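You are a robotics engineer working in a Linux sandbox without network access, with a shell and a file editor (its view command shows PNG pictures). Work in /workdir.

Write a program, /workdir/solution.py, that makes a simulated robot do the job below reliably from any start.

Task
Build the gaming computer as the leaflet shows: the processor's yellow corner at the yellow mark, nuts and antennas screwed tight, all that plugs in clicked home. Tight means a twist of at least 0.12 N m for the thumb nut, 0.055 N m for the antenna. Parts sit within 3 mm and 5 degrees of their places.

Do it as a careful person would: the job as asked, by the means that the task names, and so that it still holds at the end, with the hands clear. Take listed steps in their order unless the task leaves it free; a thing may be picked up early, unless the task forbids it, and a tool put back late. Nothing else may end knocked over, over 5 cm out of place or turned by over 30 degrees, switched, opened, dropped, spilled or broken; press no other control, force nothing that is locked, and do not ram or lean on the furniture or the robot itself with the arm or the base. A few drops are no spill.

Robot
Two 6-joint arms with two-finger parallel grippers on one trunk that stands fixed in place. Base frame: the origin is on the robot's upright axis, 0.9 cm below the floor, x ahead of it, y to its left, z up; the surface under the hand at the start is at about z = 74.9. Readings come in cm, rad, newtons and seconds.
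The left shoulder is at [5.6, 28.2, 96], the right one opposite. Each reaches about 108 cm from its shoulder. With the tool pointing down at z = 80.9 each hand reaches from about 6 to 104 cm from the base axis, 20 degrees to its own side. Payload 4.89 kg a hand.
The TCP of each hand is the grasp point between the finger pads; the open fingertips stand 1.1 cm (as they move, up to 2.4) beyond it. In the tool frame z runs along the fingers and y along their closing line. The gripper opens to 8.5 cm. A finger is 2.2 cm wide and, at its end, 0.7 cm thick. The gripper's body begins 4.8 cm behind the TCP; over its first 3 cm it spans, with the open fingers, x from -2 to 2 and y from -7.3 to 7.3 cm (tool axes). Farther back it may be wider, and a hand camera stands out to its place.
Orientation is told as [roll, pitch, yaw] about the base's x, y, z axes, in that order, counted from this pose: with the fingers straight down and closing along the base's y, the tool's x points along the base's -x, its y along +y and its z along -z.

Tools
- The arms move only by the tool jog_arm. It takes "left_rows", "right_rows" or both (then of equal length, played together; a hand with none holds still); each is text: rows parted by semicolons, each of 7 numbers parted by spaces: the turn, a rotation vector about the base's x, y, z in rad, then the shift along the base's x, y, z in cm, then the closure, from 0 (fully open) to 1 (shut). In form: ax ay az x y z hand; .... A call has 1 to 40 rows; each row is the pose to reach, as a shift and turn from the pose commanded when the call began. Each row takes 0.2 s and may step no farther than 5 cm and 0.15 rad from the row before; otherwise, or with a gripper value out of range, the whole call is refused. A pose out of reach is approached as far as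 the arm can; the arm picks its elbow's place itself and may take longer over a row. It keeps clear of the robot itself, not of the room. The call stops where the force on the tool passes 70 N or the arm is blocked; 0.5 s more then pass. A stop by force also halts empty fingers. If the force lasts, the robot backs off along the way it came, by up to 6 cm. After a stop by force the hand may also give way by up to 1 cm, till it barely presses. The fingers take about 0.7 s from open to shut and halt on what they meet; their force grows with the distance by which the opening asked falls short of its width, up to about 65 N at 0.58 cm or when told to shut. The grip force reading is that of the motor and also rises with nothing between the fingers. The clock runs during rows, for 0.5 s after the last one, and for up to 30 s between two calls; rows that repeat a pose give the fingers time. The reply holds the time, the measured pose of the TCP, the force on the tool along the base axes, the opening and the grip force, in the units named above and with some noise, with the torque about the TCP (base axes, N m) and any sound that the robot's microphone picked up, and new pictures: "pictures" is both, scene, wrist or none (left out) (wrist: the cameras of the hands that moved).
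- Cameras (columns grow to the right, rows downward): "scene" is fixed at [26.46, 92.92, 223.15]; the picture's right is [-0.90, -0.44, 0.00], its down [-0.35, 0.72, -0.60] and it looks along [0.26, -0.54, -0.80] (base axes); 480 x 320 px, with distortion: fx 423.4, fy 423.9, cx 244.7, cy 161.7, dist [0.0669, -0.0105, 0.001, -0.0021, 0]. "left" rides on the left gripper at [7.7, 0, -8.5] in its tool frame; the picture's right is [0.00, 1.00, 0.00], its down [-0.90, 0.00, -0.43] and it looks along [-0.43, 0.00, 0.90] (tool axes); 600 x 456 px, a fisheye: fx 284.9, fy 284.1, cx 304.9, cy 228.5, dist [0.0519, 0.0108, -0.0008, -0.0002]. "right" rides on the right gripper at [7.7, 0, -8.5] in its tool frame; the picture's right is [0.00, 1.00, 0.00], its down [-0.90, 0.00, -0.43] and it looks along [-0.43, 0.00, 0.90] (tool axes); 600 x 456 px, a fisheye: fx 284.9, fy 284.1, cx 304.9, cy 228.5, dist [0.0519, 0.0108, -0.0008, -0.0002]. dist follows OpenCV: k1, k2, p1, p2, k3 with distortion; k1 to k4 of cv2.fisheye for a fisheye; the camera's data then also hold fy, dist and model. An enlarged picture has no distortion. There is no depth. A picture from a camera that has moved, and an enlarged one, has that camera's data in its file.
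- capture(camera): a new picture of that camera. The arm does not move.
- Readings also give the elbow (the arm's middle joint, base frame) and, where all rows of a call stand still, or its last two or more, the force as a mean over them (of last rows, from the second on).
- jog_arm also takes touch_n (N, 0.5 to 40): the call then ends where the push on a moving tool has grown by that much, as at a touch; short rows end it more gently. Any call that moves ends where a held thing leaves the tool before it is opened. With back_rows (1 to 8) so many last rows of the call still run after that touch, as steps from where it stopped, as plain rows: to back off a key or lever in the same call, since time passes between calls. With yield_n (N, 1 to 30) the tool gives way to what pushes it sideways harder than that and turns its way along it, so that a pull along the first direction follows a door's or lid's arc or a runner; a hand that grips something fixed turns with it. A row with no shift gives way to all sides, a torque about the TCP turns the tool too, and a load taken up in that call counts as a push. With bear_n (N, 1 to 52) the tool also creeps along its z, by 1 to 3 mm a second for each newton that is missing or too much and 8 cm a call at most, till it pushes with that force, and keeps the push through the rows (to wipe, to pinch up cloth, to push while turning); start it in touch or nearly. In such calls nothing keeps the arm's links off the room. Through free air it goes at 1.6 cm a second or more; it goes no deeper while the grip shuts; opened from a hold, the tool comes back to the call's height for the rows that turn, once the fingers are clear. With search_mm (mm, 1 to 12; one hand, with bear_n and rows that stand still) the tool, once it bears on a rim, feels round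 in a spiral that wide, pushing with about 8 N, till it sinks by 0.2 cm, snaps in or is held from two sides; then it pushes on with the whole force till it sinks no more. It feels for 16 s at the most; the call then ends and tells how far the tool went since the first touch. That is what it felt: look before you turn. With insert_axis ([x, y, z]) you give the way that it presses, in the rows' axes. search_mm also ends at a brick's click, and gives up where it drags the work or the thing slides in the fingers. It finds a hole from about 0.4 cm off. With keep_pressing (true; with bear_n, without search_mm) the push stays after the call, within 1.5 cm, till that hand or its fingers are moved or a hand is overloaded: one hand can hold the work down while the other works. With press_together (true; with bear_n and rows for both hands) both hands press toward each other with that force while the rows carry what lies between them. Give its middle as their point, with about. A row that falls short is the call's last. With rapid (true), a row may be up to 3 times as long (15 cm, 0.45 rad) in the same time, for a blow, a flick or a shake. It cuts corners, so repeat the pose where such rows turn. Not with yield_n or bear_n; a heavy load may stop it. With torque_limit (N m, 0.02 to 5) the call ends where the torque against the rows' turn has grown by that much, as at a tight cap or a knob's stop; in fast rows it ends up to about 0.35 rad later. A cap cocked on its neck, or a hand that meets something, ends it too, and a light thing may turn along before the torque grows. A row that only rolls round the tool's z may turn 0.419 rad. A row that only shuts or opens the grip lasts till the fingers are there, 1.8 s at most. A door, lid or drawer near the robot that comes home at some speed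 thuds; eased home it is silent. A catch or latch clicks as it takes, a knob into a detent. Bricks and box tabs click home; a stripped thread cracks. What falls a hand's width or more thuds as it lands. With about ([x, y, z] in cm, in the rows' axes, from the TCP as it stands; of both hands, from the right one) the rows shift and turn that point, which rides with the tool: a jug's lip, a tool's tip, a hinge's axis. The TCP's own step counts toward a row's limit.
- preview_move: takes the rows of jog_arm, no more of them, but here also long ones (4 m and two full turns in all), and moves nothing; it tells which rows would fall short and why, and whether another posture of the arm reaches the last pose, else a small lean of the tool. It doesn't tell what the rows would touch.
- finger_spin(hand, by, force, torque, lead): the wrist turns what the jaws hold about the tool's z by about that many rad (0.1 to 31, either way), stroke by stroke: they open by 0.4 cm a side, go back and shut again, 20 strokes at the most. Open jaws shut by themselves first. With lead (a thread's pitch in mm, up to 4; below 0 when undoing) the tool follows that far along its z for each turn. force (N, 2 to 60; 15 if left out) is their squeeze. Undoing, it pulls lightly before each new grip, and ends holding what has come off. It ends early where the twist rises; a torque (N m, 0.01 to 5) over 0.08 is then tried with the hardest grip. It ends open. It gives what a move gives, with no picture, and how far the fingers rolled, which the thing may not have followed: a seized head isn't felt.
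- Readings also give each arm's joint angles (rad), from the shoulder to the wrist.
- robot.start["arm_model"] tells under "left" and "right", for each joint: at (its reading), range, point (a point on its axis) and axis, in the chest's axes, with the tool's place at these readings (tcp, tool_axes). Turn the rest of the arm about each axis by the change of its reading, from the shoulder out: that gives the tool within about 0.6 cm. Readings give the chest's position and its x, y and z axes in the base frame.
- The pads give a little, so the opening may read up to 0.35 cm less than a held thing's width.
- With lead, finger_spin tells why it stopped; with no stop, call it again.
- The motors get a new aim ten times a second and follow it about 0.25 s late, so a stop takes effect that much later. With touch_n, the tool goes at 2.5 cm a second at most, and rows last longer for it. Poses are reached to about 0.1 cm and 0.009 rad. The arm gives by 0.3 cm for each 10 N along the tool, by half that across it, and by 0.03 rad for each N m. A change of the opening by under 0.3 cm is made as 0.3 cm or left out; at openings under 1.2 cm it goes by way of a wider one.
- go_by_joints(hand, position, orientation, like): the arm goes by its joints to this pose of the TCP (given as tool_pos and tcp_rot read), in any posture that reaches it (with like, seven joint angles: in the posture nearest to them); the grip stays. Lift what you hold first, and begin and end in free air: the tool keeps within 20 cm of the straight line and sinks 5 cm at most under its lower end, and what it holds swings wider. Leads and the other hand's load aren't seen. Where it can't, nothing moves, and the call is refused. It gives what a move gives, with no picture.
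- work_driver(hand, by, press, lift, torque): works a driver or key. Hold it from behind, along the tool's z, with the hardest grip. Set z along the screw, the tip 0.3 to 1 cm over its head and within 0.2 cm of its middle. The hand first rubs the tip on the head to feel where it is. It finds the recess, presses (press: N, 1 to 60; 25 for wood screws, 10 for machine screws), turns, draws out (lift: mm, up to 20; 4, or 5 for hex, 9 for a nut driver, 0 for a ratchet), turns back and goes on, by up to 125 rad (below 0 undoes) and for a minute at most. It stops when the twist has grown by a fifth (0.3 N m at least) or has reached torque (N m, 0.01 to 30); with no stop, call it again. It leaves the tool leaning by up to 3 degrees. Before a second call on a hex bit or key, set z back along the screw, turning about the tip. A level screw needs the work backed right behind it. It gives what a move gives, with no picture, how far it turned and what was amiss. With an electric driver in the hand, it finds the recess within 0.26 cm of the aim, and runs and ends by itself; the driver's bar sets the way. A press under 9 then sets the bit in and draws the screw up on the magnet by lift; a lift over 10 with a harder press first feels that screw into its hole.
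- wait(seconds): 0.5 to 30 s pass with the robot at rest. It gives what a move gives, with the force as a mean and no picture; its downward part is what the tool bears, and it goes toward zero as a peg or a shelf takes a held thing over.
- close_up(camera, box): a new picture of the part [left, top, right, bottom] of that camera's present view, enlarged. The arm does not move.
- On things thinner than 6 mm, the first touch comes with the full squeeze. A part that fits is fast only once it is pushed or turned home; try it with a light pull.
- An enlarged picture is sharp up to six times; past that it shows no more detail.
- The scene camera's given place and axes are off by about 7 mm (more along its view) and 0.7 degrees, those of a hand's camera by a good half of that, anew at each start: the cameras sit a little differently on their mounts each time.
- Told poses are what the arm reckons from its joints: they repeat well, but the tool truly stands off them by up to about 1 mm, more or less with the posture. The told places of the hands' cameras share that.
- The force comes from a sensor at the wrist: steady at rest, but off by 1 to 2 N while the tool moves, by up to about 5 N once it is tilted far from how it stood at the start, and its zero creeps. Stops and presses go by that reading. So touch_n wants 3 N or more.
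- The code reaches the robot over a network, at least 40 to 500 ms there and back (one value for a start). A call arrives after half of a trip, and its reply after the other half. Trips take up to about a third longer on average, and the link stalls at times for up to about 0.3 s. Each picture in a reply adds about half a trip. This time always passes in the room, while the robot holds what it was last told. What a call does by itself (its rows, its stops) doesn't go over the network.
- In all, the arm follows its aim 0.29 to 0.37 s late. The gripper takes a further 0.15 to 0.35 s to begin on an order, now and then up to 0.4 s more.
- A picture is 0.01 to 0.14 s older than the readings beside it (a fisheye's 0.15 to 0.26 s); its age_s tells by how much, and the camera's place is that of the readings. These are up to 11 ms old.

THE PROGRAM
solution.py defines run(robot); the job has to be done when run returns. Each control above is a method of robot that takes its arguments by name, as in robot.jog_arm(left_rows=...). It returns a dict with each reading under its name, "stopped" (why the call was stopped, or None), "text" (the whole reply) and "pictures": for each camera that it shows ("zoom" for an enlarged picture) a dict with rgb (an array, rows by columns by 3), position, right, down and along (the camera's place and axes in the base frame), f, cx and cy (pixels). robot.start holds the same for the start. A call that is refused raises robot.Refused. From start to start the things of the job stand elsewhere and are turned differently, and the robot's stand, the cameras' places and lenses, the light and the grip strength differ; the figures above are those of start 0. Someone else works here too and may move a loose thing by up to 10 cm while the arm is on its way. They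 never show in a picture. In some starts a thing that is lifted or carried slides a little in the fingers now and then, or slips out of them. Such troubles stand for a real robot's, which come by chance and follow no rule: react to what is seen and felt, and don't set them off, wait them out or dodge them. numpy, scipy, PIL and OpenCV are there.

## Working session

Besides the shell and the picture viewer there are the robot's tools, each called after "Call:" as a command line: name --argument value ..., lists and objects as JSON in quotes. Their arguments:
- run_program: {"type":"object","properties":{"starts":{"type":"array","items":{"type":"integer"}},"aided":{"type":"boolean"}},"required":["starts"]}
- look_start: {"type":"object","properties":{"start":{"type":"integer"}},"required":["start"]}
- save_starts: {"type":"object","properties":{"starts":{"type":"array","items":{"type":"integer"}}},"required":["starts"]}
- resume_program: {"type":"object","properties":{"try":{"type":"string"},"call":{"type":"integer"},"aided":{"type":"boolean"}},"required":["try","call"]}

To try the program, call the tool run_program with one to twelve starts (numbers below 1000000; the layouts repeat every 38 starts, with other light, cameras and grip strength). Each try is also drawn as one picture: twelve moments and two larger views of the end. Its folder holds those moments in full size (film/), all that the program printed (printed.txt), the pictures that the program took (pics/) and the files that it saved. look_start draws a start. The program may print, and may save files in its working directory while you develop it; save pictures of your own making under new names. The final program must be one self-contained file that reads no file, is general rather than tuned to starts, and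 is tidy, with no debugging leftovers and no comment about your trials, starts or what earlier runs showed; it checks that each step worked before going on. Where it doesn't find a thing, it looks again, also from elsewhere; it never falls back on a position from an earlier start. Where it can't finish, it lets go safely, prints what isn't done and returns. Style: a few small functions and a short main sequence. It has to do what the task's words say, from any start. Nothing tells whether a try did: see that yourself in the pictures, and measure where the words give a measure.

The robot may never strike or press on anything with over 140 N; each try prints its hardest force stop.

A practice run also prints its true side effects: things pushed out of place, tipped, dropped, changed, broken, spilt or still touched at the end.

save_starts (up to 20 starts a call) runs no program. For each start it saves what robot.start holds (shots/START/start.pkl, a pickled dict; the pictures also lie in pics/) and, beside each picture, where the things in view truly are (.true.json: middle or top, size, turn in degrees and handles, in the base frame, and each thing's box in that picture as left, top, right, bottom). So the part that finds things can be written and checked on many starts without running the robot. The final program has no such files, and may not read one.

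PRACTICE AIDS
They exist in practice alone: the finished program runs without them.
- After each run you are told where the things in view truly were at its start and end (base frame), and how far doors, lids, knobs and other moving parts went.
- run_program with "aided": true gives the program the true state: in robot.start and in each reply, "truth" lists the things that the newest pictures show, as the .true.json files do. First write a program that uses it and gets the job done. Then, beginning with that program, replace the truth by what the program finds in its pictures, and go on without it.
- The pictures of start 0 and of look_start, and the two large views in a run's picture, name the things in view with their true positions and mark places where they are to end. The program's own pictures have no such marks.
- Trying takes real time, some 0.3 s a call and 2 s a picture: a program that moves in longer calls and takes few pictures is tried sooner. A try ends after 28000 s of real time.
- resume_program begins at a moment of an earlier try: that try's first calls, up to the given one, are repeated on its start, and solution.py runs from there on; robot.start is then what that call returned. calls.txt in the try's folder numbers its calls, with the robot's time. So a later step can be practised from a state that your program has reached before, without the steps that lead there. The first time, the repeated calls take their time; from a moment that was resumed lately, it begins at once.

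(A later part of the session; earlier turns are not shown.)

```bash
cd /workdir && cat src/d_world.py src/e_plan.py src/f_vision.py
```

```text
# ------------------------------------------------------------------------------------------------------ things


LEAFLET = block(0, 15.3, 42, 29.7, -0.3, 0, "white").moved(pose(turn=np.pi / 3 * X))


class Thing:
    def __init__(self, name, shape, scale, place):
        self.name, self.shape, self.scale, self.pose = name, shape.moved(scaling(scale)), scale, place
        self.size = np.ptp(corners(self.shape.solids), axis=0)
        self.middle = corners(self.shape.solids).min(0) + self.size / 2
        self.lost = False

    @property
    def centre(self):
        return apply(self.pose, self.middle)

    @property
    def solids(self):
        return carry(self.pose, self.shape.solids)


class Part(Thing):
    def __init__(self, name, kind, holder, nest, seat):
        super().__init__(name, kind.shape, holder.scale, holder.pose @ pose(np.multiply(nest, holder.scale)))
        self.kind, self.holder, self.seat = kind, holder, pose(np.multiply(seat, holder.scale))
        self.turns = yawed(np.arange(kind.turns) * 2 * np.pi / kind.turns)
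        hue, light = hue_plane([COLOURS[name] for name in kind.shape.colours])
        self.tint = np.average(np.c_[hue, light / 3], 0, norm(kind.shape.skin[:, 1]))
        self.lost, self.strayed, self.fast = kind is GRAPHICS_CARD, False, False


# ------------------------------------------------------------------------------------------------------- grips

TILTS = np.radians(np.arange(-67.5, 68, 7.5))


@dataclass
class Grips:
    """Ways to hold a part: the tool's pose in the part's axes, the width between the jaws, how deep they take it,
    what the grip costs, and whether the part can be mounted so."""
    tool: np.ndarray
    width: np.ndarray
    bite: np.ndarray
    cost: np.ndarray
    mounts: np.ndarray

    def __getitem__(self, which):
        return Grips(*(values[which] for values in vars(self).values()))

    def __len__(self):
        return len(self.cost)

    def some(self, count):
        """A mixed choice that favours the cheap ones."""
        return self[np.argsort(self.cost + 8 * RANDOM.random(len(self)))[:count]]

    def hands(self):
        """The boxes of the pads once they are shut, and of the hand as it comes with the jaws a little open."""
        made = {w: np.concatenate([gripper(w + 0.2)[:4], gripper(w + SLACK)]) for w in set(self.width)}
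        return np.array([made[w] for w in self.width])


def side_grips(solid, axis, out, bite, extra, mounts):
    """Grips that close along an axis of a box and come in over one of its sides."""
    half, closing = norm(solid[1:]), np.eye(3)[axis]
    sideways, width = np.cross(closing, out), 2 * half[axis]
    room = max(half @ abs(sideways) - 1.2, 0)
    count = int(room / 1.4 + 0.3)
    for offset, tilt, sign in itertools.product(np.arange(-count, count + 1) * room / max(count, 1), TILTS, (1, -1)):
        along = np.sin(tilt) * sideways - np.cos(tilt) * out
        height = half @ abs(out) - bite + 0.5 + 0.6 * (np.cos(tilt) + abs(np.sin(tilt)))
        origin = solid[0] + offset * sideways + height * out + (1.1 - fingertip(width)) * along
        cost = (3 * tilt ** 2 + 1.2 * abs(tilt) / max(bite, 0.3) + 0.25 * offset ** 2) * (1 if mounts else 0.15)
        tool = from_axes(np.cross(sign * closing, along), sign * closing, along, origin)
        yield tool, width, bite, cost + extra, mounts and abs(tilt) < 1.1


@functools.lru_cache(None)
def grips_of(part):
    mounting = {(index, axis): (bite * part.scale, cost) for index, axis, bite, cost in part.kind.grips}
    rows, boxes = [], enumerate(part.shape.solids[:2])
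    for (index, solid), axis, out in itertools.product(boxes, range(3), (X, Y, Z, -X, -Y, -Z)):
        size = 2 * norm(solid[1:])
        if out[2] > 0 and (index, axis) in mounting:
            rows += side_grips(solid, axis, out, *mounting[index, axis], True)
        elif out[axis] == 0 and 0.4 < size[axis] < WIDEST - SLACK:
            for bite in {np.clip(size @ abs(out) - 0.25, 0.35, most) for most in (1.0, 2.0)}:
                rows += side_grips(solid, axis, out, bite, 1 / bite + 0.5 / np.delete(size, axis).min(), False)
    grips = Grips(*map(np.array, zip(*rows)))
    return grips[clearance(carry(grips.tool, grips.hands()), part.shape.cores, 0.1) > -0.02]


@functools.lru_cache(None)
def pokes():
    """The shut fingertips with their lowest point at the origin, turned and tilted in every way."""
    rows = [(turn @ tool, *rest) for tool, *rest in side_grips(box(0, 0, 0, 0, 1, 1), 0, Z, 1, 0, True)
            for turn in yawed(np.arange(12) * np.pi / 12)]
    return Grips(*map(np.array, zip(*rows)))


def from_above(tools):
    return (tools[..., 2, 2] < -0.3) & (abs(tools[..., 2, 1]) < 0.5)


def grip_costs(arm, grips, places, obstacles):
    """What each grip costs with the part at each of these places; infinite where it can't be."""
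    hands, costs = grips.hands(), np.full((len(places), len(grips)), np.inf)
    tools = places[:, None] @ grips.tool
    place, grip = np.nonzero(from_above(tools))
    if len(grip):
        tools = tools[place, grip]
        spare = np.minimum(arm.spare(tools), arm.spare(pose(3 * Z) @ tools))
        place, grip, tools, spare = (values[spare > 0] for values in (place, grip, tools, spare))
    if len(grip):
        solids = arm.solids(tools, hands[grip])
        room = np.minimum(clearance(solids[:, :10], obstacles, 0.6), clearance(solids[:, 10:], obstacles, 0.9) - 0.2)
        roll = np.maximum(abs(arm.posture(tools)[:, 5]) - 1.5, 0)
        cost = grips.cost[grip] + 0.15 * np.maximum(3 - spare, 0) ** 2 + 6 * (0.6 - room) ** 3 + 0.1 * roll ** 2
        costs[place, grip] = np.where(room > 0.08, cost, np.inf)
    return costs


def cheapest(grips, costs):
    """The grips that can be at one of the places, each at its lowest cost."""
    return replace(grips, cost=costs.min(0))[np.isfinite(costs.min(0))]


# ------------------------------------------------------------------------------------------------------ vision

DIRECTIONS = 8


def hue_plane(rgb):
    """A colour's place in the plane of hue and saturation, and the logarithm of its brightness."""
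    red, green, blue = np.moveaxis(np.asarray(rgb, np.float32), -1, 0)
    value = np.maximum(np.maximum(red, green), blue) + 12
    return np.stack([red - (green + blue) / 2, 0.87 * (green - blue)], -1) / value[..., None], np.log(value)


class View:
    """An enlarged picture from a hand's camera, with the boxes of the arms that may hide things in it."""

    def __init__(self, picture, arm, blockers):
        self.rgb, self.arm, self.blockers = picture["rgb"], arm, blockers
        self.focal, self.middle, self.told = picture["f"], np.array([picture["cx"], picture["cy"]]), camera_pose(picture)
        self.size = np.array(self.rgb.shape[1::-1])
        self.image = cv2.GaussianBlur(np.sqrt(self.rgb.astype(np.float32) + 12), (0, 0), 0.8)
        self.grain = max(0.12, 2 * float(np.median(norm(np.diff(self.image[::4], axis=1)))))

    @property
    def pose(self):
        return self.told @ self.arm.lens

    @property
    def tool(self):
        return self.told @ inv(self.arm.mount)

    def pixels(self, points):
        """Where points, given in the camera's axes, are in the picture."""
        return self.middle + self.focal * points[..., :2] / np.maximum(points[..., 2:], 1)

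    def shows(self, pixels):
        return ((pixels > 4) & (pixels < self.size - 5)).all(-1)

    def evidence(self):
        """For each named colour and each direction of an edge, how much every pixel speaks for it."""
        hue, light = hue_plane(cv2.GaussianBlur(self.rgb, (0, 0), 0.8))
        layers = []
        for colour in COLOURS.values():
            own_hue, own_light = hue_plane(colour)
            paler = dot(hue - own_hue, own_hue / max(norm(own_hue), 0.2))
            miss = (dot(hue - own_hue, hue - own_hue) - 0.6 * paler ** 2) / 0.13 ** 2 + (light - own_light) ** 2 / 0.5 ** 2
            likely = np.exp(-miss / 2)
            layers.append(np.minimum(np.log(0.35 + 0.65 * likely / min(likely.mean() + 0.01, 0.2)), 1.5))
        slopes = [cv2.Sobel(self.image, -1, *order) / 8 for order in ((1, 0), (0, 1))]
        strength = dot(slopes[0], slopes[0]) + dot(slopes[1], slopes[1])
        for angle in np.arange(DIRECTIONS) * np.pi / DIRECTIONS:
            across = float(np.cos(angle)) * slopes[1] - float(np.sin(angle)) * slopes[0]
            layers.append((dot(across, across) / (strength + 1e-9)) ** 8 * strength / (strength + self.grain ** 2))
        free = np.ones(self.rgb.shape[:2], np.float32)
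        for outline in corners(carry(inv(self.pose), self.blockers)[:, None]):
            if outline[:, 2].min() > 1:
                cv2.fillConvexPoly(free, cv2.convexHull(self.pixels(outline).astype(np.int32)), 0)
        return np.array(layers, np.float32), free

    def softened(self, blur):
        """The evidence at a size that forgives a miss of so many pixels, and the factor that it was shrunk by."""
        layers, free = self.evidence
        shrink, soft = min(1, 1.2 / blur), []
        for index, layer in enumerate(layers):
            if index >= len(COLOURS):
                layer = cv2.dilate(layer, np.ones((2 * round(blur / 2) + 1,) * 2, np.uint8))
                layer = layer - 0.7 * cv2.blur(layer, (int(12 * blur) + 9,) * 2)
            small = cv2.resize(layer * free, None, fx=shrink, fy=shrink, interpolation=cv2.INTER_AREA)
            soft.append(cv2.GaussianBlur(small, (0, 0), 0.8))
        return np.array(soft), shrink

    def crossings(self, pixels, tangents, reach):
        """Across each model edge: the offsets of the picture's edges and their strengths, in half pixels' steps."""
        normals, offsets = tangents[:, ::-1] * [-1, 1], np.arange(-reach - 1, reach + 1.1, 0.5)
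        lines = pixels[:, None] + offsets[:, None] * normals[:, None]
        a, b, c, d = (cv2.remap(self.image, (lines + s * tangents[:, None]).astype(np.float32), None, cv2.INTER_LINEAR,
                                borderMode=cv2.BORDER_REPLICATE) for s in (-3, -1, 1, 3))
        profile, along = (a + b + c + d) / 4, norm(a + b - c - d)[:, 2:-2] / 8
        slope = norm(profile[:, 2:] - profile[:, :-2])
        before, peak, after = slope[:, :-2], slope[:, 1:-1], slope[:, 2:]
        fine = np.clip(0.25 * (before - after) / (before + after - 2 * peak - 1e-6), -0.25, 0.25)
        clear, parallel = (peak ** 2 / (peak ** 2 + other ** 2 + 1e-9) for other in (self.grain, along))
        return offsets[2:-2] + fine, (peak > before) * (peak >= after) * clear * parallel ** 6


def outlined(edges):
    """Which edge samples, given in a camera's axes, are creases that face it or lie on the outline."""
    a, b = dot(edges[..., 0, :], edges[..., 2, :]) < 0, dot(edges[..., 0, :], edges[..., 3, :]) < 0
    bend = dot(edges[..., 2, :], edges[..., 3, :]) / dot(edges[..., 2, :], edges[..., 2, :])
    return np.where((bend > 0.5) & (bend < 0.999), a ^ b, a | b)


def bare(shape):
    """Edge and skin samples without those that the shape itself covers."""
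    axes = shape.cores[:, 1:] / dot(shape.cores[:, 1:], shape.cores[:, 1:])[..., None]

    def outside(points):
        return (abs(np.tensordot(points, axes, (1, 2)) - dot(shape.cores[:, :1], axes)).max(2) > 0.99).all(1)

    open_edges = outside(shape.edges[:, 0] + 0.05 * shape.edges[:, 3])
    open_skin = np.all([outside(shape.skin[:, 0] + d * unit(shape.skin[:, 1])) for d in (0.05, 0.35, 0.7)], 0)
    return shape.edges[open_edges], shape.skin[open_skin], shape.colours[open_skin]


def likeness(views, shape, poses, slack, samples=120):
    """How well the shape's colours and edges fit the pictures at each pose, give or take slack cm."""
    edges, skin, colours = bare(shape)
    area = norm(skin[:, 1])
    area /= np.sqrt((colours[:, None] == colours) @ area)
    chosen = RANDOM.choice(len(skin), samples, p=area / area.sum())
    skin, colours = skin[chosen], np.array([list(COLOURS).index(name) for name in colours[chosen]])
    edges = edges[RANDOM.permutation(len(edges))[:samples]]
    sums = np.zeros((2, 2, len(poses)))
    for view in views:
        local = (inv(view.pose) @ poses).astype(np.float32)
        layers, shrink = view.softened(max(slack * view.focal / np.median(norm(local[:, :3, 3])), 1))

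        def tally(layer, pixels, counts):
            column, row = np.clip((pixels + 0.5) * shrink, 0, np.array(layers.shape[:0:-1]) - 1).astype(int).transpose(2, 0, 1)
            inside = counts & view.shows(pixels)
            return (layers[layer, row, column] * inside).sum(1), (inside.sum(1) + counts.sum(1)) / 2 + 1

        for part in np.array_split(np.arange(len(poses)), len(poses) * samples // 200000 + 1):
            faces, lines = carry(local[part], skin.astype(np.float32)), carry(local[part], edges.astype(np.float32))
            sums[0][:, part] += tally(colours, view.pixels(faces[:, :, 0]), dot(faces[:, :, 0], faces[:, :, 1]) < 0)
            pixels = view.pixels(lines[:, :, 0])
            run = view.pixels(lines[:, :, 0] + 0.1 * lines[:, :, 1]) - pixels
            direction = np.rint(np.arctan2(run[..., 1], run[..., 0]) * DIRECTIONS / np.pi).astype(int) % DIRECTIONS
            sums[1][:, part] += tally(len(COLOURS) + direction, pixels, outlined(lines))
    return sums[0, 0] / sums[0, 1] + 3 * sums[1, 0] / sums[1, 1]


def search(views, shape, poses, jitter, tries=2400, axes=None):
    """The likeliest poses near a coarse set of guesses, best first, with their scores. jitter: how far off a guess
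    may be, as a shift along and a turn about the axes, by default the base's, and a change of size."""
    middle, slack = corners(shape.solids).mean(0), max(jitter[:3])
    scores = likeness(views, shape, poses, slack)
    for share, each in ((1, 40), (0.6, 80), (0.35, 160), (0.2, 300), (0.1, 480)):
        poses = np.repeat(poses[np.resize(np.argsort(-scores), tries // each), None], each, 1)
        change = RANDOM.normal(size=poses.shape[:2] + (7,)) * np.multiply(jitter, share)
        change[:, 0] = 0
        if axes is not None:
            change[..., :6] = change[..., :6] @ np.kron(np.eye(2), axes[:3, :3].T)
        poses = about(poses[..., :3, :3] @ middle + poses[..., :3, 3], change) @ poses
        poses[..., :3, :3] *= 1 + change[..., 6, None, None]
        scores = likeness(views, shape, poses.reshape(-1, 4, 4), 0.6 * share * slack, 300).reshape(len(poses), -1)
        poses, scores = poses[np.arange(len(poses)), scores.argmax(1)], scores.max(1)
    return poses[np.argsort(-scores)], np.sort(scores)[::-1]


def rounded_off(edges, radii, creases):
    """Where edge samples, given in a camera's axes, appear when the edges are rounded."""
    corner, aside = unit(edges[:, 2:]).sum(1), unit(np.cross(edges[:, 0], edges[:, 1]))
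    outward = np.where(creases[:, None], unit(corner), aside * np.sign(dot(aside, corner))[:, None])
    return edges[:, 0] + radii[:, None] * (outward - corner)


def edge_rows(view, shape, blockers, place, nudged):
    """The model's visible edge samples in one picture: pixels, tangents, and how they move with each unknown."""
    edges = carry(place, shape.edges)
    facing = dot(edges[:, :1], edges[:, 2:]) < 0
    crisp = ~facing.all(1) | (shape.radii * view.focal < 5 * edges[:, 0, 2])
    seen = np.nonzero(outlined(edges) & crisp & view.shows(view.pixels(edges[:, 0])) & (edges[:, 0, 2] > 2))[0]
    proud = edges[:, 0] + 0.03 * (edges[:, 2:] * facing[..., None]).sum(1)
    solids = np.concatenate([carry(place, shape.cores), carry(inv(view.pose), blockers)])
    seen = seen[~hidden(proud[seen], np.zeros(3), solids)]
    points, pixels = shape.edges[seen, 0], view.pixels(edges[seen, 0])
    tangents = unit(view.pixels(edges[seen, 0] + 0.01 * edges[seen, 1]) - pixels)
    slopes = np.array([dot(view.pixels(apply(T, points)) - pixels, tangents[:, ::-1] * [-1, 1]) for T in nudged]).T
    doubt = np.hypot(0.7, 0.02 * view.focal / edges[seen, 0, 2])
    return view.pixels(rounded_off(edges[seen], shape.radii[seen], facing[seen].all(1))), tangents, slopes, doubt


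def leverage(slopes):
    """Weights for edge samples, by which the few that alone tell of an unknown count for more."""
    weights = dot(slopes @ inv(slopes.T @ slopes / len(slopes) + np.eye(slopes.shape[1])), slopes) + 1
    return weights / weights.sum()


def settle(offsets, strengths, slopes, doubt, x, starts):
    """From each start, the nearest step of the unknowns that puts the model's edges on the pictures' edges.
    Returns the steps, best first, and the share of the edges that each of them finds."""
    rows, weights, steps = np.arange(len(slopes)), leverage(slopes), starts
    products = (slopes[:, :, None] * slopes[:, None]).reshape(len(slopes), -1)
    for width, kept in ((3, 150), (1.7, 80), (1.2, 40), (0.9, 20)) if len(starts) > 1 else ((1.3, 1), (0.9, 1), (0.9, 1)):
        blur = 2 * width * float(np.median(doubt))
        near, pull = (np.pad(cv2.GaussianBlur(table, (0, 1), blur, borderType=cv2.BORDER_CONSTANT), ((0, 0), (1, 1)))
                      for table in (strengths, strengths * offsets))
        pull, near = pull / (near + 1e-9), np.minimum(2.5 * blur * near, 1)
        for last in (False, False, False, True):
            columns = np.clip(2 * steps @ slopes.T + near.shape[1] / 2, 0, near.shape[1] - 1).astype(int)
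            shares = near[rows, columns] @ weights
            best = np.argsort(0.002 * dot(x + steps, x + steps) - shares)[:kept]
            steps, shares, columns = steps[best], shares[best], columns[best]
            if not last:
                trust = 0.15 * near[rows, columns] / (near[rows, columns] + 0.15) / doubt ** 2
                normal = (trust @ products).reshape(-1, len(x), len(x)) + np.eye(len(x))
                steps = np.linalg.solve(normal, ((trust * pull[rows, columns]) @ slopes - x)[..., None])[..., 0]
    return steps, near[rows, columns] ** 3 @ weights


def fit(sightings, places, sigma):
    """Fits unknowns, each near zero within its sigma, so that model edges lie on the pictures' edges.

    sightings: (view, shape, boxes that may hide it). places(x): each shape's pose in its camera's axes.
    Returns the unknowns and the share of the model's edges that were found."""
    x, nudges = np.zeros(len(sigma)), 0.01 * np.eye(len(sigma))
    for spreads in ((1.2, 0.6, 0.3), (0.5,), ()):
        variants = np.array([places((x + nudge) * sigma) for nudge in nudges])
        rows = [(sighting[0], *edge_rows(*sighting, T, variants[:, n]))
                for n, (sighting, T) in enumerate(zip(sightings, places(x * sigma)))]
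        rows = [row for row in rows if len(row[1])]
        if sum(len(row[1]) for row in rows) < 12:
            return x * sigma, 0.0
        slopes, doubt = 100 * np.vstack([row[3] for row in rows]), np.hstack([row[4] for row in rows])
        reach = int(np.clip(3 * max(spreads, default=0) * np.percentile(norm(slopes), 80), 10, 120))
        offsets, strengths = map(np.vstack, zip(*(row[0].crossings(*row[1:3], reach) for row in rows)))
        steps = np.zeros((1, len(x)))
        for width in spreads:
            jumps = RANDOM.normal(size=(1500, len(x))) * RANDOM.random((1500, 1)) * (RANDOM.random((1500, len(x))) < 0.7)
            starts = np.vstack([steps, steps[RANDOM.integers(len(steps), size=1500)] + 2 * width * jumps])
            some = slice(None, None, len(slopes) // 700 + 1)
            steps = settle(offsets[some], strengths[some], slopes[some], doubt[some], x, starts)[0]
        steps, shares = settle(offsets, strengths, slopes, doubt, x, steps[:1])
        x = x + steps[0]
    return x * sigma, float(shares[0])
```

```bash
cd /workdir && cat src/g_bench.py src/h_survey.py src/h_track.py
```

```text
# ------------------------------------------------------------------------------------------------------- bench

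class Bench:
    """The robot, and what it knows of the things on the table."""

    def __init__(self, robot):
        self.robot, self.arms = robot, [Arm(robot, "left"), Arm(robot, "right")]
        self.frame, self.trays, self.parts, self.things = None, [], [], []

    def other(self, arm):
        return self.arms[arm is self.arms[0]]

    def obstacles(self, *but):
        table = box(30, 250, -150, 150, 0, self.frame.pose[2, 3] if self.frame else 0)[None]
        return np.concatenate([table] + [thing.solids for thing in self.things if thing not in but])

    def ground(self, points, *but):
        """The height of the highest known surface at each of these points."""
        solids = self.obstacles(*but)
        offsets = (points[:, None] - solids[:, 0]) * [1, 1, 0]
        under = (abs(dot(offsets[:, :, None], solids[:, 1:])) <= dot(solids[:, 1:], solids[:, 1:])).all(2)
        return (under * (solids[:, 0, 2] + abs(solids[:, 1:, 2]).sum(1))).max(1)

    def inland(self, points, beyond=0):
        """How far points lie within the stretch of table that the frame and the trays, and so much behind, take up."""
        outline = np.vstack([corners(self.frame.solids)] + [corners(tray.solids) + depth * tray.pose[:3, 1]
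                                                            for tray in self.trays for depth in (0, beyond)])
        sides = ConvexHull(outline[:, :2]).equations
        return -(points[..., :2] @ sides[:, :2].T + sides[:, 2]).max(-1)

    def scattered(self, margin):
        """Points all over that stretch of table, so far within it."""
        points = self.frame.pose[:3, 3] + RANDOM.uniform(-1, 1, (1500, 3)) * [25, 45, 0]
        return points[self.inland(points) > margin]

    def offset(self, part):
        """How far a part is from its seat: sideways, upward and in angle."""
        local = inv(self.frame.pose @ part.seat) @ part.pose
        angle = np.arccos(min(local[2, 2], 1)) if part.kind.torque else gap(local, part.turns)[1].min()
        return norm(local[:2, 3]), local[2, 3], angle

    def seated(self, part):
        sideways, upward, angle = self.offset(part)
        return sideways < 0.27 and upward < part.kind.rests + 0.1 and angle < (0.05 if part.size[2] < 1 else 0.09)

    def move(self, thing, place):
        """Notes a thing's new pose; what sits in it goes along."""
        for part in self.parts:
            if part.holder is thing:
                part.pose = place @ inv(thing.pose) @ part.pose
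        thing.pose = place
        for arm in self.arms:
            if arm.load is thing:
                arm.hold = inv(arm.tool) @ place

    def look(self, arm, points, margin=1.0):
        """An enlarged picture of some points and of so many cm around them."""
        lens = self.robot.start["pictures"][arm.side]
        local = apply(inv(arm.tool @ arm.mount @ arm.lens), points)
        angle = np.arctan2(norm(local[:, :2]), local[:, 2])[:, None]
        pixels = [lens["cx"], lens["cy"]] + lens["f"] * unit(local[:, :2]) * (angle + lens["dist"][0] * angle ** 3)
        border = margin * lens["f"] / norm(local)[:, None]
        size = np.array(lens["rgb"].shape[1::-1])
        low, high = np.clip([(pixels - border).min(0), (pixels + border).max(0)], 0, size)
        half = np.clip((high - low) / 2, max(50, 0.3 * max(high - low)), 220)
        middle = np.clip((low + high) / 2, half, size - half)
        reply = self.robot.close_up(camera=arm.side, box=[int(side) for side in (*middle - half, *middle + half)])
        return View(reply["pictures"]["zoom"], arm, np.concatenate([each.body for each in self.arms]))

    def room(self, arm, tools, enough):
        """How far the arm and its load stay from everything else at each of these poses."""
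        solids = arm.solids(tools)
        if arm.load:
            solids = np.concatenate([solids, carry(tools @ arm.hold, arm.load.shape.solids)], 1)
        return np.minimum(clearance(solids, self.obstacles(arm.load), enough),
                          clearance(solids, self.other(arm).body, 2 * enough) / 2)

    def route(self, arm, goal):
        """A free way to a pose, as straight as can be; None if there is none."""
        ends = arm.posture(np.array([arm.aim, goal]))
        margins = self.room(arm, np.array([arm.aim, goal]), 2.5) - 0.15
        lifts = [(0, 0), (3, 3), (6, 6), (10, 10), (15, 15), (22, 22), *RANDOM.uniform(0, 28, (80, 2))]
        for attempt, lift in enumerate(lifts):
            vias = ends.copy()
            vias[:, 2] += lift
            if attempt > 5:
                vias += RANDOM.normal(size=(2, 6)) * [0.1, 8, 0, 0.2, 0.2, 0.3] * RANDOM.uniform(0, 1.3, (2, 1))
                vias = np.array([vias[0], vias.mean(0) + RANDOM.uniform(0, 1, 6) * [0, -25, 12, 0, 0, 0], vias[1]])
            tools = arm.path([ends[0], *in_reach(vias)[:3 * attempt], ends[1]])
            needed = np.minimum(*(margin + 0.3 * norm((tools - end)[:, :2, 3]) + 3 * gap(tools, end)[1]
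                                  for margin, end in zip(margins, (arm.aim, goal))))
            reachable = arm.spare(tools).min() > min(arm.spare(arm.aim), 0) - 1
            if reachable and (self.room(arm, tools, 2.5) >= np.minimum(needed, 2.4)).all():
                return tools
        return None

    def travel(self, arm, goal):
        tools = self.route(arm, goal)
        if tools is None:
            raise Trouble(f"the {arm.side} arm has no free way")
        stopped = arm.jog([*tools, goal])
        if stopped:
            reached = np.dot((1, 20), gap(tools, arm.tool)).argmin()
            arm.line(tools[max(reached - 3, 0)])
            raise Trouble(f"the {arm.side} arm was stopped on its way: {stopped}", cost=12)
        if np.any(np.greater(gap(arm.tool, goal), (0.15, 0.02))):
            arm.aim = arm.tool

    def park(self, arm):
        aside = pose([42, 52 * arm.sign, 112]) @ DOWN
        if gap(arm.aim, aside)[0] > 1:
            self.travel(arm, aside)

    def viewpoints(self, arm, target, distance, slant):
        """Free poses of the tool from which its camera sees a point from above, past the fingers."""
        count = 500
        lean = unit(RANDOM.normal(size=(count, 3)) * [1, 1, 0]) * slant * RANDOM.random((count, 1)) ** 0.5
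        eye = arm.mount[:3, 3] + distance * unit(Z - 0.2 * X)
        tools = pose(target, lean) @ yawed(RANDOM.uniform(-np.pi, np.pi, count)) @ DOWN @ pose(-eye)
        tools = tools[arm.spare(tools) > 1]
        return tools[self.room(arm, tools, 3) >= 3] if len(tools) else tools


# ------------------------------------------------------------------------------------------------------ survey

FACING = np.arange(-0.75, 0.76, 0.15) - np.pi / 2


def upright(xs, ys, zs, yaws):
    """Upright poses on a grid of places and turns."""
    rows = np.array(np.meshgrid(xs, ys, zs, yaws)).reshape(4, -1).T
    return pose(rows[:, :3], rows[:, 3:] * Z)


def placed(views, shape, guess, sigma, blockers=NOTHING, axes=None):
    """The pose near a guess at which a shape fits the pictures, and the share of its edges that they show.

    sigma: how far it may have shifted along and turned about the axes, by default the base's at its middle."""
    axes = pose(apply(guess, corners(shape.solids).mean(0))) if axes is None else axes
    cameras, local = inv(np.array([view.pose for view in views])), inv(axes) @ guess
    x, share = fit([(view, shape, np.concatenate([view.blockers, blockers])) for view in views],
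                   lambda x: cameras @ axes @ pose(x[:3], x[3:]) @ local, np.array(sigma))
    return axes @ pose(x[:3], x[3:]) @ local, share


def found(name, views, shape, guesses, jitter):
    """The thing at the best of some coarse guesses."""
    poses, scores = search(views, shape, guesses, jitter)
    if scores[0] < 0.9:
        raise Trouble(f"the {name} is not to be seen")
    scale = norm(poses[0, :3, 0])
    return Thing(name, shape, scale, poses[0] @ scaling(1 / scale))


def spread_out(bench, arm, target, distances):
    """Viewpoints at these distances that differ as much as they can."""
    chosen = [arm.aim]
    for distance in distances:
        for stretch in (1, 1.3, 1.7):
            tools = bench.viewpoints(arm, target, distance * stretch, 0.6 * stretch)
            if len(tools) > 5:
                break
        else:
            raise Trouble("the camera finds no place to look from")
        apart = [np.minimum(gap(tools, T)[1], 1.3) + gap(tools @ arm.mount, T @ arm.mount)[0] / 25 for T in chosen]
        chosen.append(tools[np.min(apart, 0).argmax()])
    return sorted(chosen[1:], key=lambda tool: arm.posture(tool)[5])


def adjust(bench, frame_views, pad_views, sigma):
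    """Finds where the cameras truly sit, and the frame's pose and size, from pictures of it and of the pads."""
    frame, pads = bench.frame, open_pads()
    marks, pad_marks = corners(FRAME.solids)[::7], corners(pads.solids)

    def rays(view, shape, guess, points):
        place, share = placed([view], shape, guess, sigma, axes=view.pose if shape is pads else None)
        return unit(apply(inv(view.pose) @ place, points)), 500 * (share > 0.22)

    seen = [rays(view, frame.shape, frame.pose, marks * frame.scale) for view in frame_views]
    seen += [rays(view, pads, view.tool, pad_marks) for view in pad_views]
    spreads = np.r_[2, 2, 2, 0.1, 0.05, [0.3] * 6, [0.007] * 6, [0.05] * 3 * len(frame_views)]

    def unpack(x):
        lenses = dict(zip(bench.arms, pose(x[5:11].reshape(2, 3), x[11:17].reshape(2, 3))))
        return pose(x[:3]) @ frame.pose @ pose(turn=x[3] * Z), frame.scale + x[4], lenses, x[17:].reshape(-1, 3)

    def misses(x):
        place, scale, lenses, arm_errors = unpack(x * spreads)
        points = [apply(place, marks * scale) + error for error in arm_errors]
        points += [apply(view.tool, pad_marks) for view in pad_views]
        return np.hstack([x] + [np.ravel(unit(apply(inv(view.told @ lenses[view.arm]), where)) - ray) * weight
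                                for view, where, (ray, weight) in zip(frame_views + pad_views, points, seen)])

    place, scale, lenses, _ = unpack(least_squares(misses, 0 * spreads, loss="soft_l1", f_scale=1.5).x * spreads)
    bench.frame = bench.things[0] = Thing("frame", FRAME, scale, place)
    for arm in bench.arms:
        arm.lens = lenses[arm]


def calibrate(bench):
    frame_views, pad_views = [], []
    for arm in bench.arms[::-1]:
        bench.park(bench.other(arm))
        for tool in spread_out(bench, arm, bench.frame.centre, (22, 22, 40, 30)):
            bench.travel(arm, tool)
            frame_views.append(bench.look(arm, corners(bench.frame.solids)))
        pad_views.append(bench.look(arm, corners(arm.body[:4])))
        pad_views[-1].blockers = arm.body[:0]
    for sigma in ([0.4, 0.4, 0.5, 0.01, 0.01, 0.01], [0.1, 0.1, 0.1, 0.004, 0.004, 0.004]):
        adjust(bench, frame_views, pad_views, sigma)


def overview(bench, shift):
    """A picture from high above each half of the table."""
    for arm in bench.arms:
        bench.travel(arm, pose(shift + [74, 3 + 25 * arm.sign, 121], -0.2 * Y) @ DOWN)
    return [bench.look(arm, [(x, arm.tool[1, 3] + y, 75) for x, y in ((60, 0), (85, -38), (85, 38), (190, 0))])
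            for arm in bench.arms]


def find_tray(bench, view, shape):
    frame, side = bench.frame, view.arm.side
    filled = joined(shape, *(kind.shape.moved(pose(nest)) for _, kind, where, nest, _ in STEPS
                             if where == side and kind is not GRAPHICS_CARD)).moved(scaling(frame.scale))
    _, y, z = frame.pose[:3, 3]
    guesses = upright(np.arange(62, 102, 2.5), y + view.arm.sign * np.arange(15, 48, 2.5), z, FACING)
    rough = found(side + " tray", [view], filled, guesses, [1, 1, 0, 0, 0, 0.06, 0])
    return Thing(rough.name, shape, frame.scale, placed([view], filled, rough.pose, [0.2, 0.2, 0, 0, 0, 0.01])[0])


def survey(bench, views):
    """Finds the frame, the leaflet and the trays with their parts, and where the cameras truly sit."""
    guesses = upright(np.arange(62, 102, 3), np.arange(-33, 40, 3), 74.5, np.arange(0, 2 * np.pi, 0.2))
    bench.frame = found("frame", views, FRAME, guesses, [1.2, 1.2, 0.6, 0, 0, 0.08, 0.03])
    _, y, z = bench.frame.pose[:3, 3]
    guesses = upright(np.arange(88, 130, 3), y + np.arange(-36, 37, 3), z, FACING)
    bench.things = [bench.frame, found("leaflet", views, LEAFLET, guesses, [1.5, 1.5, 0, 0, 0, 0.06, 0.02]),
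                    Thing("room for the trays", hull(55, 115, -75, 75, 0, 11), 1, pose(z * Z))]
    calibrate(bench)
    trays = {view.arm.side: find_tray(bench, view, shape) for view, shape in zip(views, (LEFT_TRAY, RIGHT_TRAY))}
    bench.parts = [Part(name, kind, trays[side], nest, seat) for name, kind, side, nest, seat in STEPS]
    bench.trays, bench.things[2:] = [*trays.values()], [*trays.values(), *bench.parts]


def look_around(bench):
    for shift in (0 * X, 8 * Z - 8 * X, 10 * Y - 4 * X, -10 * Y - 4 * X):
        try:
            return survey(bench, overview(bench, shift))
        except Trouble as trouble:
            print(f"Looking again: {trouble}")
    raise Trouble("the things of the job were not found")


# ------------------------------------------------------------------------------------------------ keeping track

def judged(bench, views, thing, guess, sigma, axes=None):
    """A score for how well the pictures show a thing near a guess, and its pose there."""
    place, share = placed(views, thing.shape, guess, sigma, bench.obstacles(thing)[1:], axes)
    return share + likeness(views, thing.shape, place[None], 0.05, 900)[0] / 4, place


def watch(bench, views, thing, sigma, least=0.55):
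    """Moves a thing's model onto its pictures, if they show it near where it was."""
    score, place = judged(bench, views, thing, thing.pose, sigma)
    if score < (0.55 if thing is bench.frame else 1.2):
        wide = judged(bench, views, thing, thing.pose, np.multiply(sigma, 4))
        score, place = wide if wide[0] > score + 0.12 else (score, place)
    thing.lost = score < least
    if thing.lost:
        raise Trouble(f"the {thing.name} is not where it was")
    bench.move(thing, place)


def watch_frame(bench, arm, doubt, *close):
    """Sees where the frame is now, in a picture of all of it and in any closer ones."""
    views = [*close, bench.look(arm, corners(bench.frame.solids))]
    watch(bench, views, bench.frame, [doubt, doubt, 0.02, 0, 0, doubt / 15], least=0.15 if close else 0.33)


def in_grip(bench, arm, view, guess, doubt):
    """The score and pose of the held part near a guess; it can shift and turn along the pads."""
    return judged(bench, [view], arm.load, guess, doubt * np.array([1, 0.1, 1, 0.05, 0.25, 0.05]), arm.pads)


def side_view(bench, arm):
    """A picture of the held part from the other hand, as squarely on the pads as can be; else from its own."""
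    part, other, radius = arm.load, bench.other(arm), 0.55 * norm(arm.load.size) + 2
    tools = np.concatenate([bench.viewpoints(other, part.centre, distance, 1.3) for distance in (26, 36, 52)])
    points, body = apply(part.pose, part.shape.skin[::3, 0]), arm.body
    merits = [abs(unit(eye - part.centre) @ arm.tool[:3, 1]) - hidden(points, eye, body).mean()
              - norm(eye - part.centre) / 100 for eye in (tools @ other.mount)[:, :3, 3]]
    for tool in tools[np.argsort(merits)[::-1][:4]]:
        if bench.route(other, tool) is not None:
            other.opening = WIDEST
            bench.travel(other, tool)
            view = bench.look(other, [part.centre], radius)
            bench.park(other)
            return view
    return bench.look(arm, [part.centre], radius)


def seen_from_aside(bench, arm):
    """The pose of the held part as a side view shows it."""
    part, view, sigma = arm.load, side_view(bench, arm), [0.12, 0.03, 0.12, 0.005, 0.02, 0.005]
    slid = RANDOM.uniform(-1, 1, (20000, 6)) * [4, 0, 3, 0, 1.6, 0] * RANDOM.uniform(0.2, 1, (20000, 1))
    guesses = arm.pads @ about(0 * X, slid) @ inv(arm.pads) @ part.pose
    guess = search([view], part.shape, guesses, [0.4, 0.05, 0.4, 0, 0.08, 0, 0], axes=arm.pads)[0][0]
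    here, there = (judged(bench, [view], part, T, sigma, arm.pads) for T in (part.pose, guess))
    score, place = there if there[0] > here[0] + 0.1 else here
    if score < 0.45:
        raise Trouble("it is not to be made out in the fingers")
    place = pose(arm.tool[:3, 1] * (arm.tool[:3, 1] @ (part.centre - apply(place, part.middle)))) @ place
    return place if np.any(np.greater(gap(place, part.pose), (0.25, 0.015))) else part.pose


def watch_load(bench, arm):
    """Sees how the part lies between the pads; returns how well the hand's own camera shows it."""
    part = arm.load
    view = bench.look(arm, corners(part.solids), 2.5)
    score, place = in_grip(bench, arm, view, part.pose, 0.1)
    if score < 0.75:
        guess = seen_from_aside(bench, arm)
        score, place = in_grip(bench, arm, view, guess, 0.05)
        place = place if score > 0.4 and np.all(np.less(gap(place, guess), (0.3, 0.03))) else guess
    bench.move(part, place)
    if np.any(np.greater(gap(arm.grip.tool, inv(arm.hold)), (0.4, 0.1))):
        arm.grip = replace(arm.grip, tool=inv(arm.hold))
        raise Trouble("it has slid in the fingers", cost=2)
    return score


def check_corner(views, part):
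    """Makes sure at which corner the processor has its yellow mark."""
    places = part.pose @ yawed([0, np.pi])
    here, opposite = likeness(views, PROCESSOR_MARK.moved(scaling(part.scale)), places, 0.05)
    if opposite > here + 0.5:
        part.pose = places[1]
        raise Trouble("its yellow corner lies the other way")


def views_of(bench, point, radius, distances):
    """Pictures of all within a radius of a point, from these distances and from different sides."""
    arm, views = min(bench.arms, key=lambda each: norm(each.base - point)), []
    bench.park(bench.other(arm))
    for tool in spread_out(bench, arm, point, distances):
        bench.travel(arm, tool)
        if not arm.load and arm.opening < WIDEST:
            arm.jaws(WIDEST)
        views.append(bench.look(arm, [point], radius))
    return views


def refind(bench, holder):
    """Finds the frame or a tray anew, with all that is in it."""
    views, span, foot = views_of(bench, holder.centre, 24, (42,)), np.arange(-12, 13, 2), holder.pose[:3, 3]
    shape = joined(holder.shape, *(part.shape.moved(inv(holder.pose) @ part.pose) for part in bench.parts
                                   if part.holder is holder and not part.lost))
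    guesses = pose(foot) @ upright(span, span, 0, np.arange(-5, 6) * 0.15) @ pose(-foot) @ holder.pose
    places, scores = search(views, shape, guesses, [1, 1, 0, 0, 0, 0.06, 0])
    if scores[0] < 0.9:
        raise Trouble(f"the {holder.name} is not to be seen")
    bench.move(holder, placed(views, shape, places[0], [0.2, 0.2, 0, 0, 0, 0.01])[0])
    holder.lost = False


def resting(part):
    """The part on each of the sides that it can rest on, with its middle over the origin."""
    turns = pose(turn=np.pi / 2 * np.array([0 * X, X, 2 * X, -X, Y, -Y])) @ pose(-part.middle)
    heights = abs(turns[:, 2, :3]) @ part.size
    steady = (heights < 2.4 * heights.min()) & (np.arange(6) < (3 if part.kind.torque else 6)) | (np.arange(6) == 0)
    return (pose(np.outer(heights / 2, Z)) @ turns)[steady]


def dropped(bench, part, places):
    """These poses of a part, each let down onto the known surfaces and leaned till it lies low."""
    low, cell, span = places[:, :3, 3].mean(0) - 25, 0.25, np.arange(200)
    relief = np.array([bench.ground(low + cell * (column * X + np.outer(span, Y)), part) for column in span])
    points = part.shape.edges[np.linspace(0, len(part.shape.edges) - 1, 50).astype(int), 0] - part.middle
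    middles, turns = places[:, :3] @ np.r_[part.middle, 1], places @ pose(part.middle)
    turns[:, :3, 3], middles[:, 2] = 0, np.inf
    for lean in (0, 0.3, 0.3, 0.3, 0.2, 0.2, 0.2, 0.1, 0.1, 0.1):
        leaned = pose(turn=lean * RANDOM.normal(size=middles.shape) * [1, 1, 0]) @ turns
        x, y, z = np.tensordot(leaned[:, :3, :3], points, (2, 1)).swapaxes(0, 1)
        columns, rows = ((middles[:, :2] - low[:2]).T[..., None] + [x, y]) / cell + 0.5
        heights = (relief[columns.astype(int), rows.astype(int)] - z).max(1)
        lower = heights < middles[:, 2]
        turns[lower], middles[lower, 2] = leaned[lower], heights[lower]
    return pose(middles) @ turns @ pose(-part.middle)


def spot(bench, views, part, middle, radius):
    """The likeliest pose of a part that rests somewhere near a point."""
    step = np.clip(np.sort(part.size)[1] / 3, 0.9, 1.8)
    span = np.arange(-radius, radius + step, step)
    guesses = upright(middle[0] + span, middle[1] + span, 0, np.arange(24) * np.pi / 12)
    guesses = guesses[norm(guesses[:, :2, 3] - middle[:2]) < radius, None] @ resting(part)
    guesses = dropped(bench, part, guesses.reshape(-1, 4, 4))
    return search(views, part.shape, guesses, [step / 2, step / 2, 0.3, 0.15, 0.15, 0.12, 0], 7200)[0][0]


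def sharpen(bench, views, part, guess):
    """The score and pose of the best fit near a rough guess, or near a turn of it that takes up the same room."""
    turns = Rotation.create_group("O").as_rotvec()
    turns = about(part.middle, np.c_[0 * turns, turns][np.argsort(norm(turns))])
    alike = (abs(np.log(abs(turns[:, :3, :3]) @ part.size / part.size)) < 0.05).all(1)
    steady, fits = ((guess @ turns)[:, 2, :3] @ resting(part)[:, 2, :3].T).max(1), []
    for turn in turns[alike & (steady > steady[0] - 0.1)]:
        rough = search(views, part.shape, (guess @ turn)[None], [0.4, 0.4, 0.3, 0.07, 0.07, 0.05, 0], 600)[0][0]
        tries = [judged(bench, views, part, T, [0.3, 0.3, 0.3, 0.05, 0.05, 0.05], T @ pose(part.middle))
                 for T in (rough, guess @ turn)]
        fits.append(max(tries, key=lambda each: each[0]))
    return max(fits, key=lambda each: each[0] + 0.05 * (each is fits[0]))


def views_for(bench, part, point, radius, distance):
    """Two pictures in which to look for a part, with the others of its colour left out."""
    views = views_of(bench, point, radius + norm(part.size) / 2, (distance, distance))
    twins = [other.solids for other in bench.parts if norm(other.tint - part.tint) < 0.25 and other is not part]
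    for view in views:
        view.blockers = np.concatenate([view.blockers, *twins])
    return views


def stayed(part, place):
    return norm(apply(place, part.middle) - part.centre) < 0.5 and place[:3, 2] @ part.pose[:3, 2] > 0.998


def best_find(bench, part, middle):
    """The score and pose of what looks most like a part around a point."""
    views = views_for(bench, part, middle, 11, 36)
    score, place = judged(bench, views, part, part.pose, [0.3, 0.3, 0.2, 0.03, 0.03, 0.03])
    if score < 1:
        elsewhere = sharpen(bench, views, part, spot(bench, views, part, middle, 13))
        score, place = elsewhere if elsewhere[0] > score + 0.12 else (score, place)
    if score > 0.4:
        score, place = sharpen(bench, views_for(bench, part, apply(place, part.middle), 1.5, 21), part, place)
    return score + 0.2 * (score > 0.55 and stayed(part, place)), place


def locate(bench, part):
    """Finds a part: first where it was, then ever farther off."""
    if part.holder:
        refind(bench, part.holder)
    table = bench.frame.pose[2, 3]
    last = np.r_[part.centre[:2], table + 2]
    others = upright(np.arange(66, 112, 15), np.arange(-64, 65, 16), table + 2, 0)[:, :3, 3]
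    others = sorted(others[bench.inland(others, 20) > -4], key=lambda point: norm(point - last))
    finds = []
    for middle in [last, *others]:
        finds.append(best_find(bench, part, middle))
        score, place = max(finds, key=lambda find: find[0])
        if score > max(0.9 - 0.06 * len(finds), 0.56):
            return settle_on(bench, part, place)
    raise Trouble("it is nowhere to be seen", cost=20)


def settle_on(bench, part, place):
    """Notes where a part was found, and in what."""
    if stayed(part, place) and part.holder in bench.trays and part.kind is not GRAPHICS_CARD:
        alike = place @ yawed(np.arange(4) * np.pi / 2)
        part.pose = alike[gap(alike, part.pose)[1].argmin()]
    else:
        part.pose, part.strayed = place, True
        part.holder = bench.frame if bench.seated(part) else None
    part.lost = False
```

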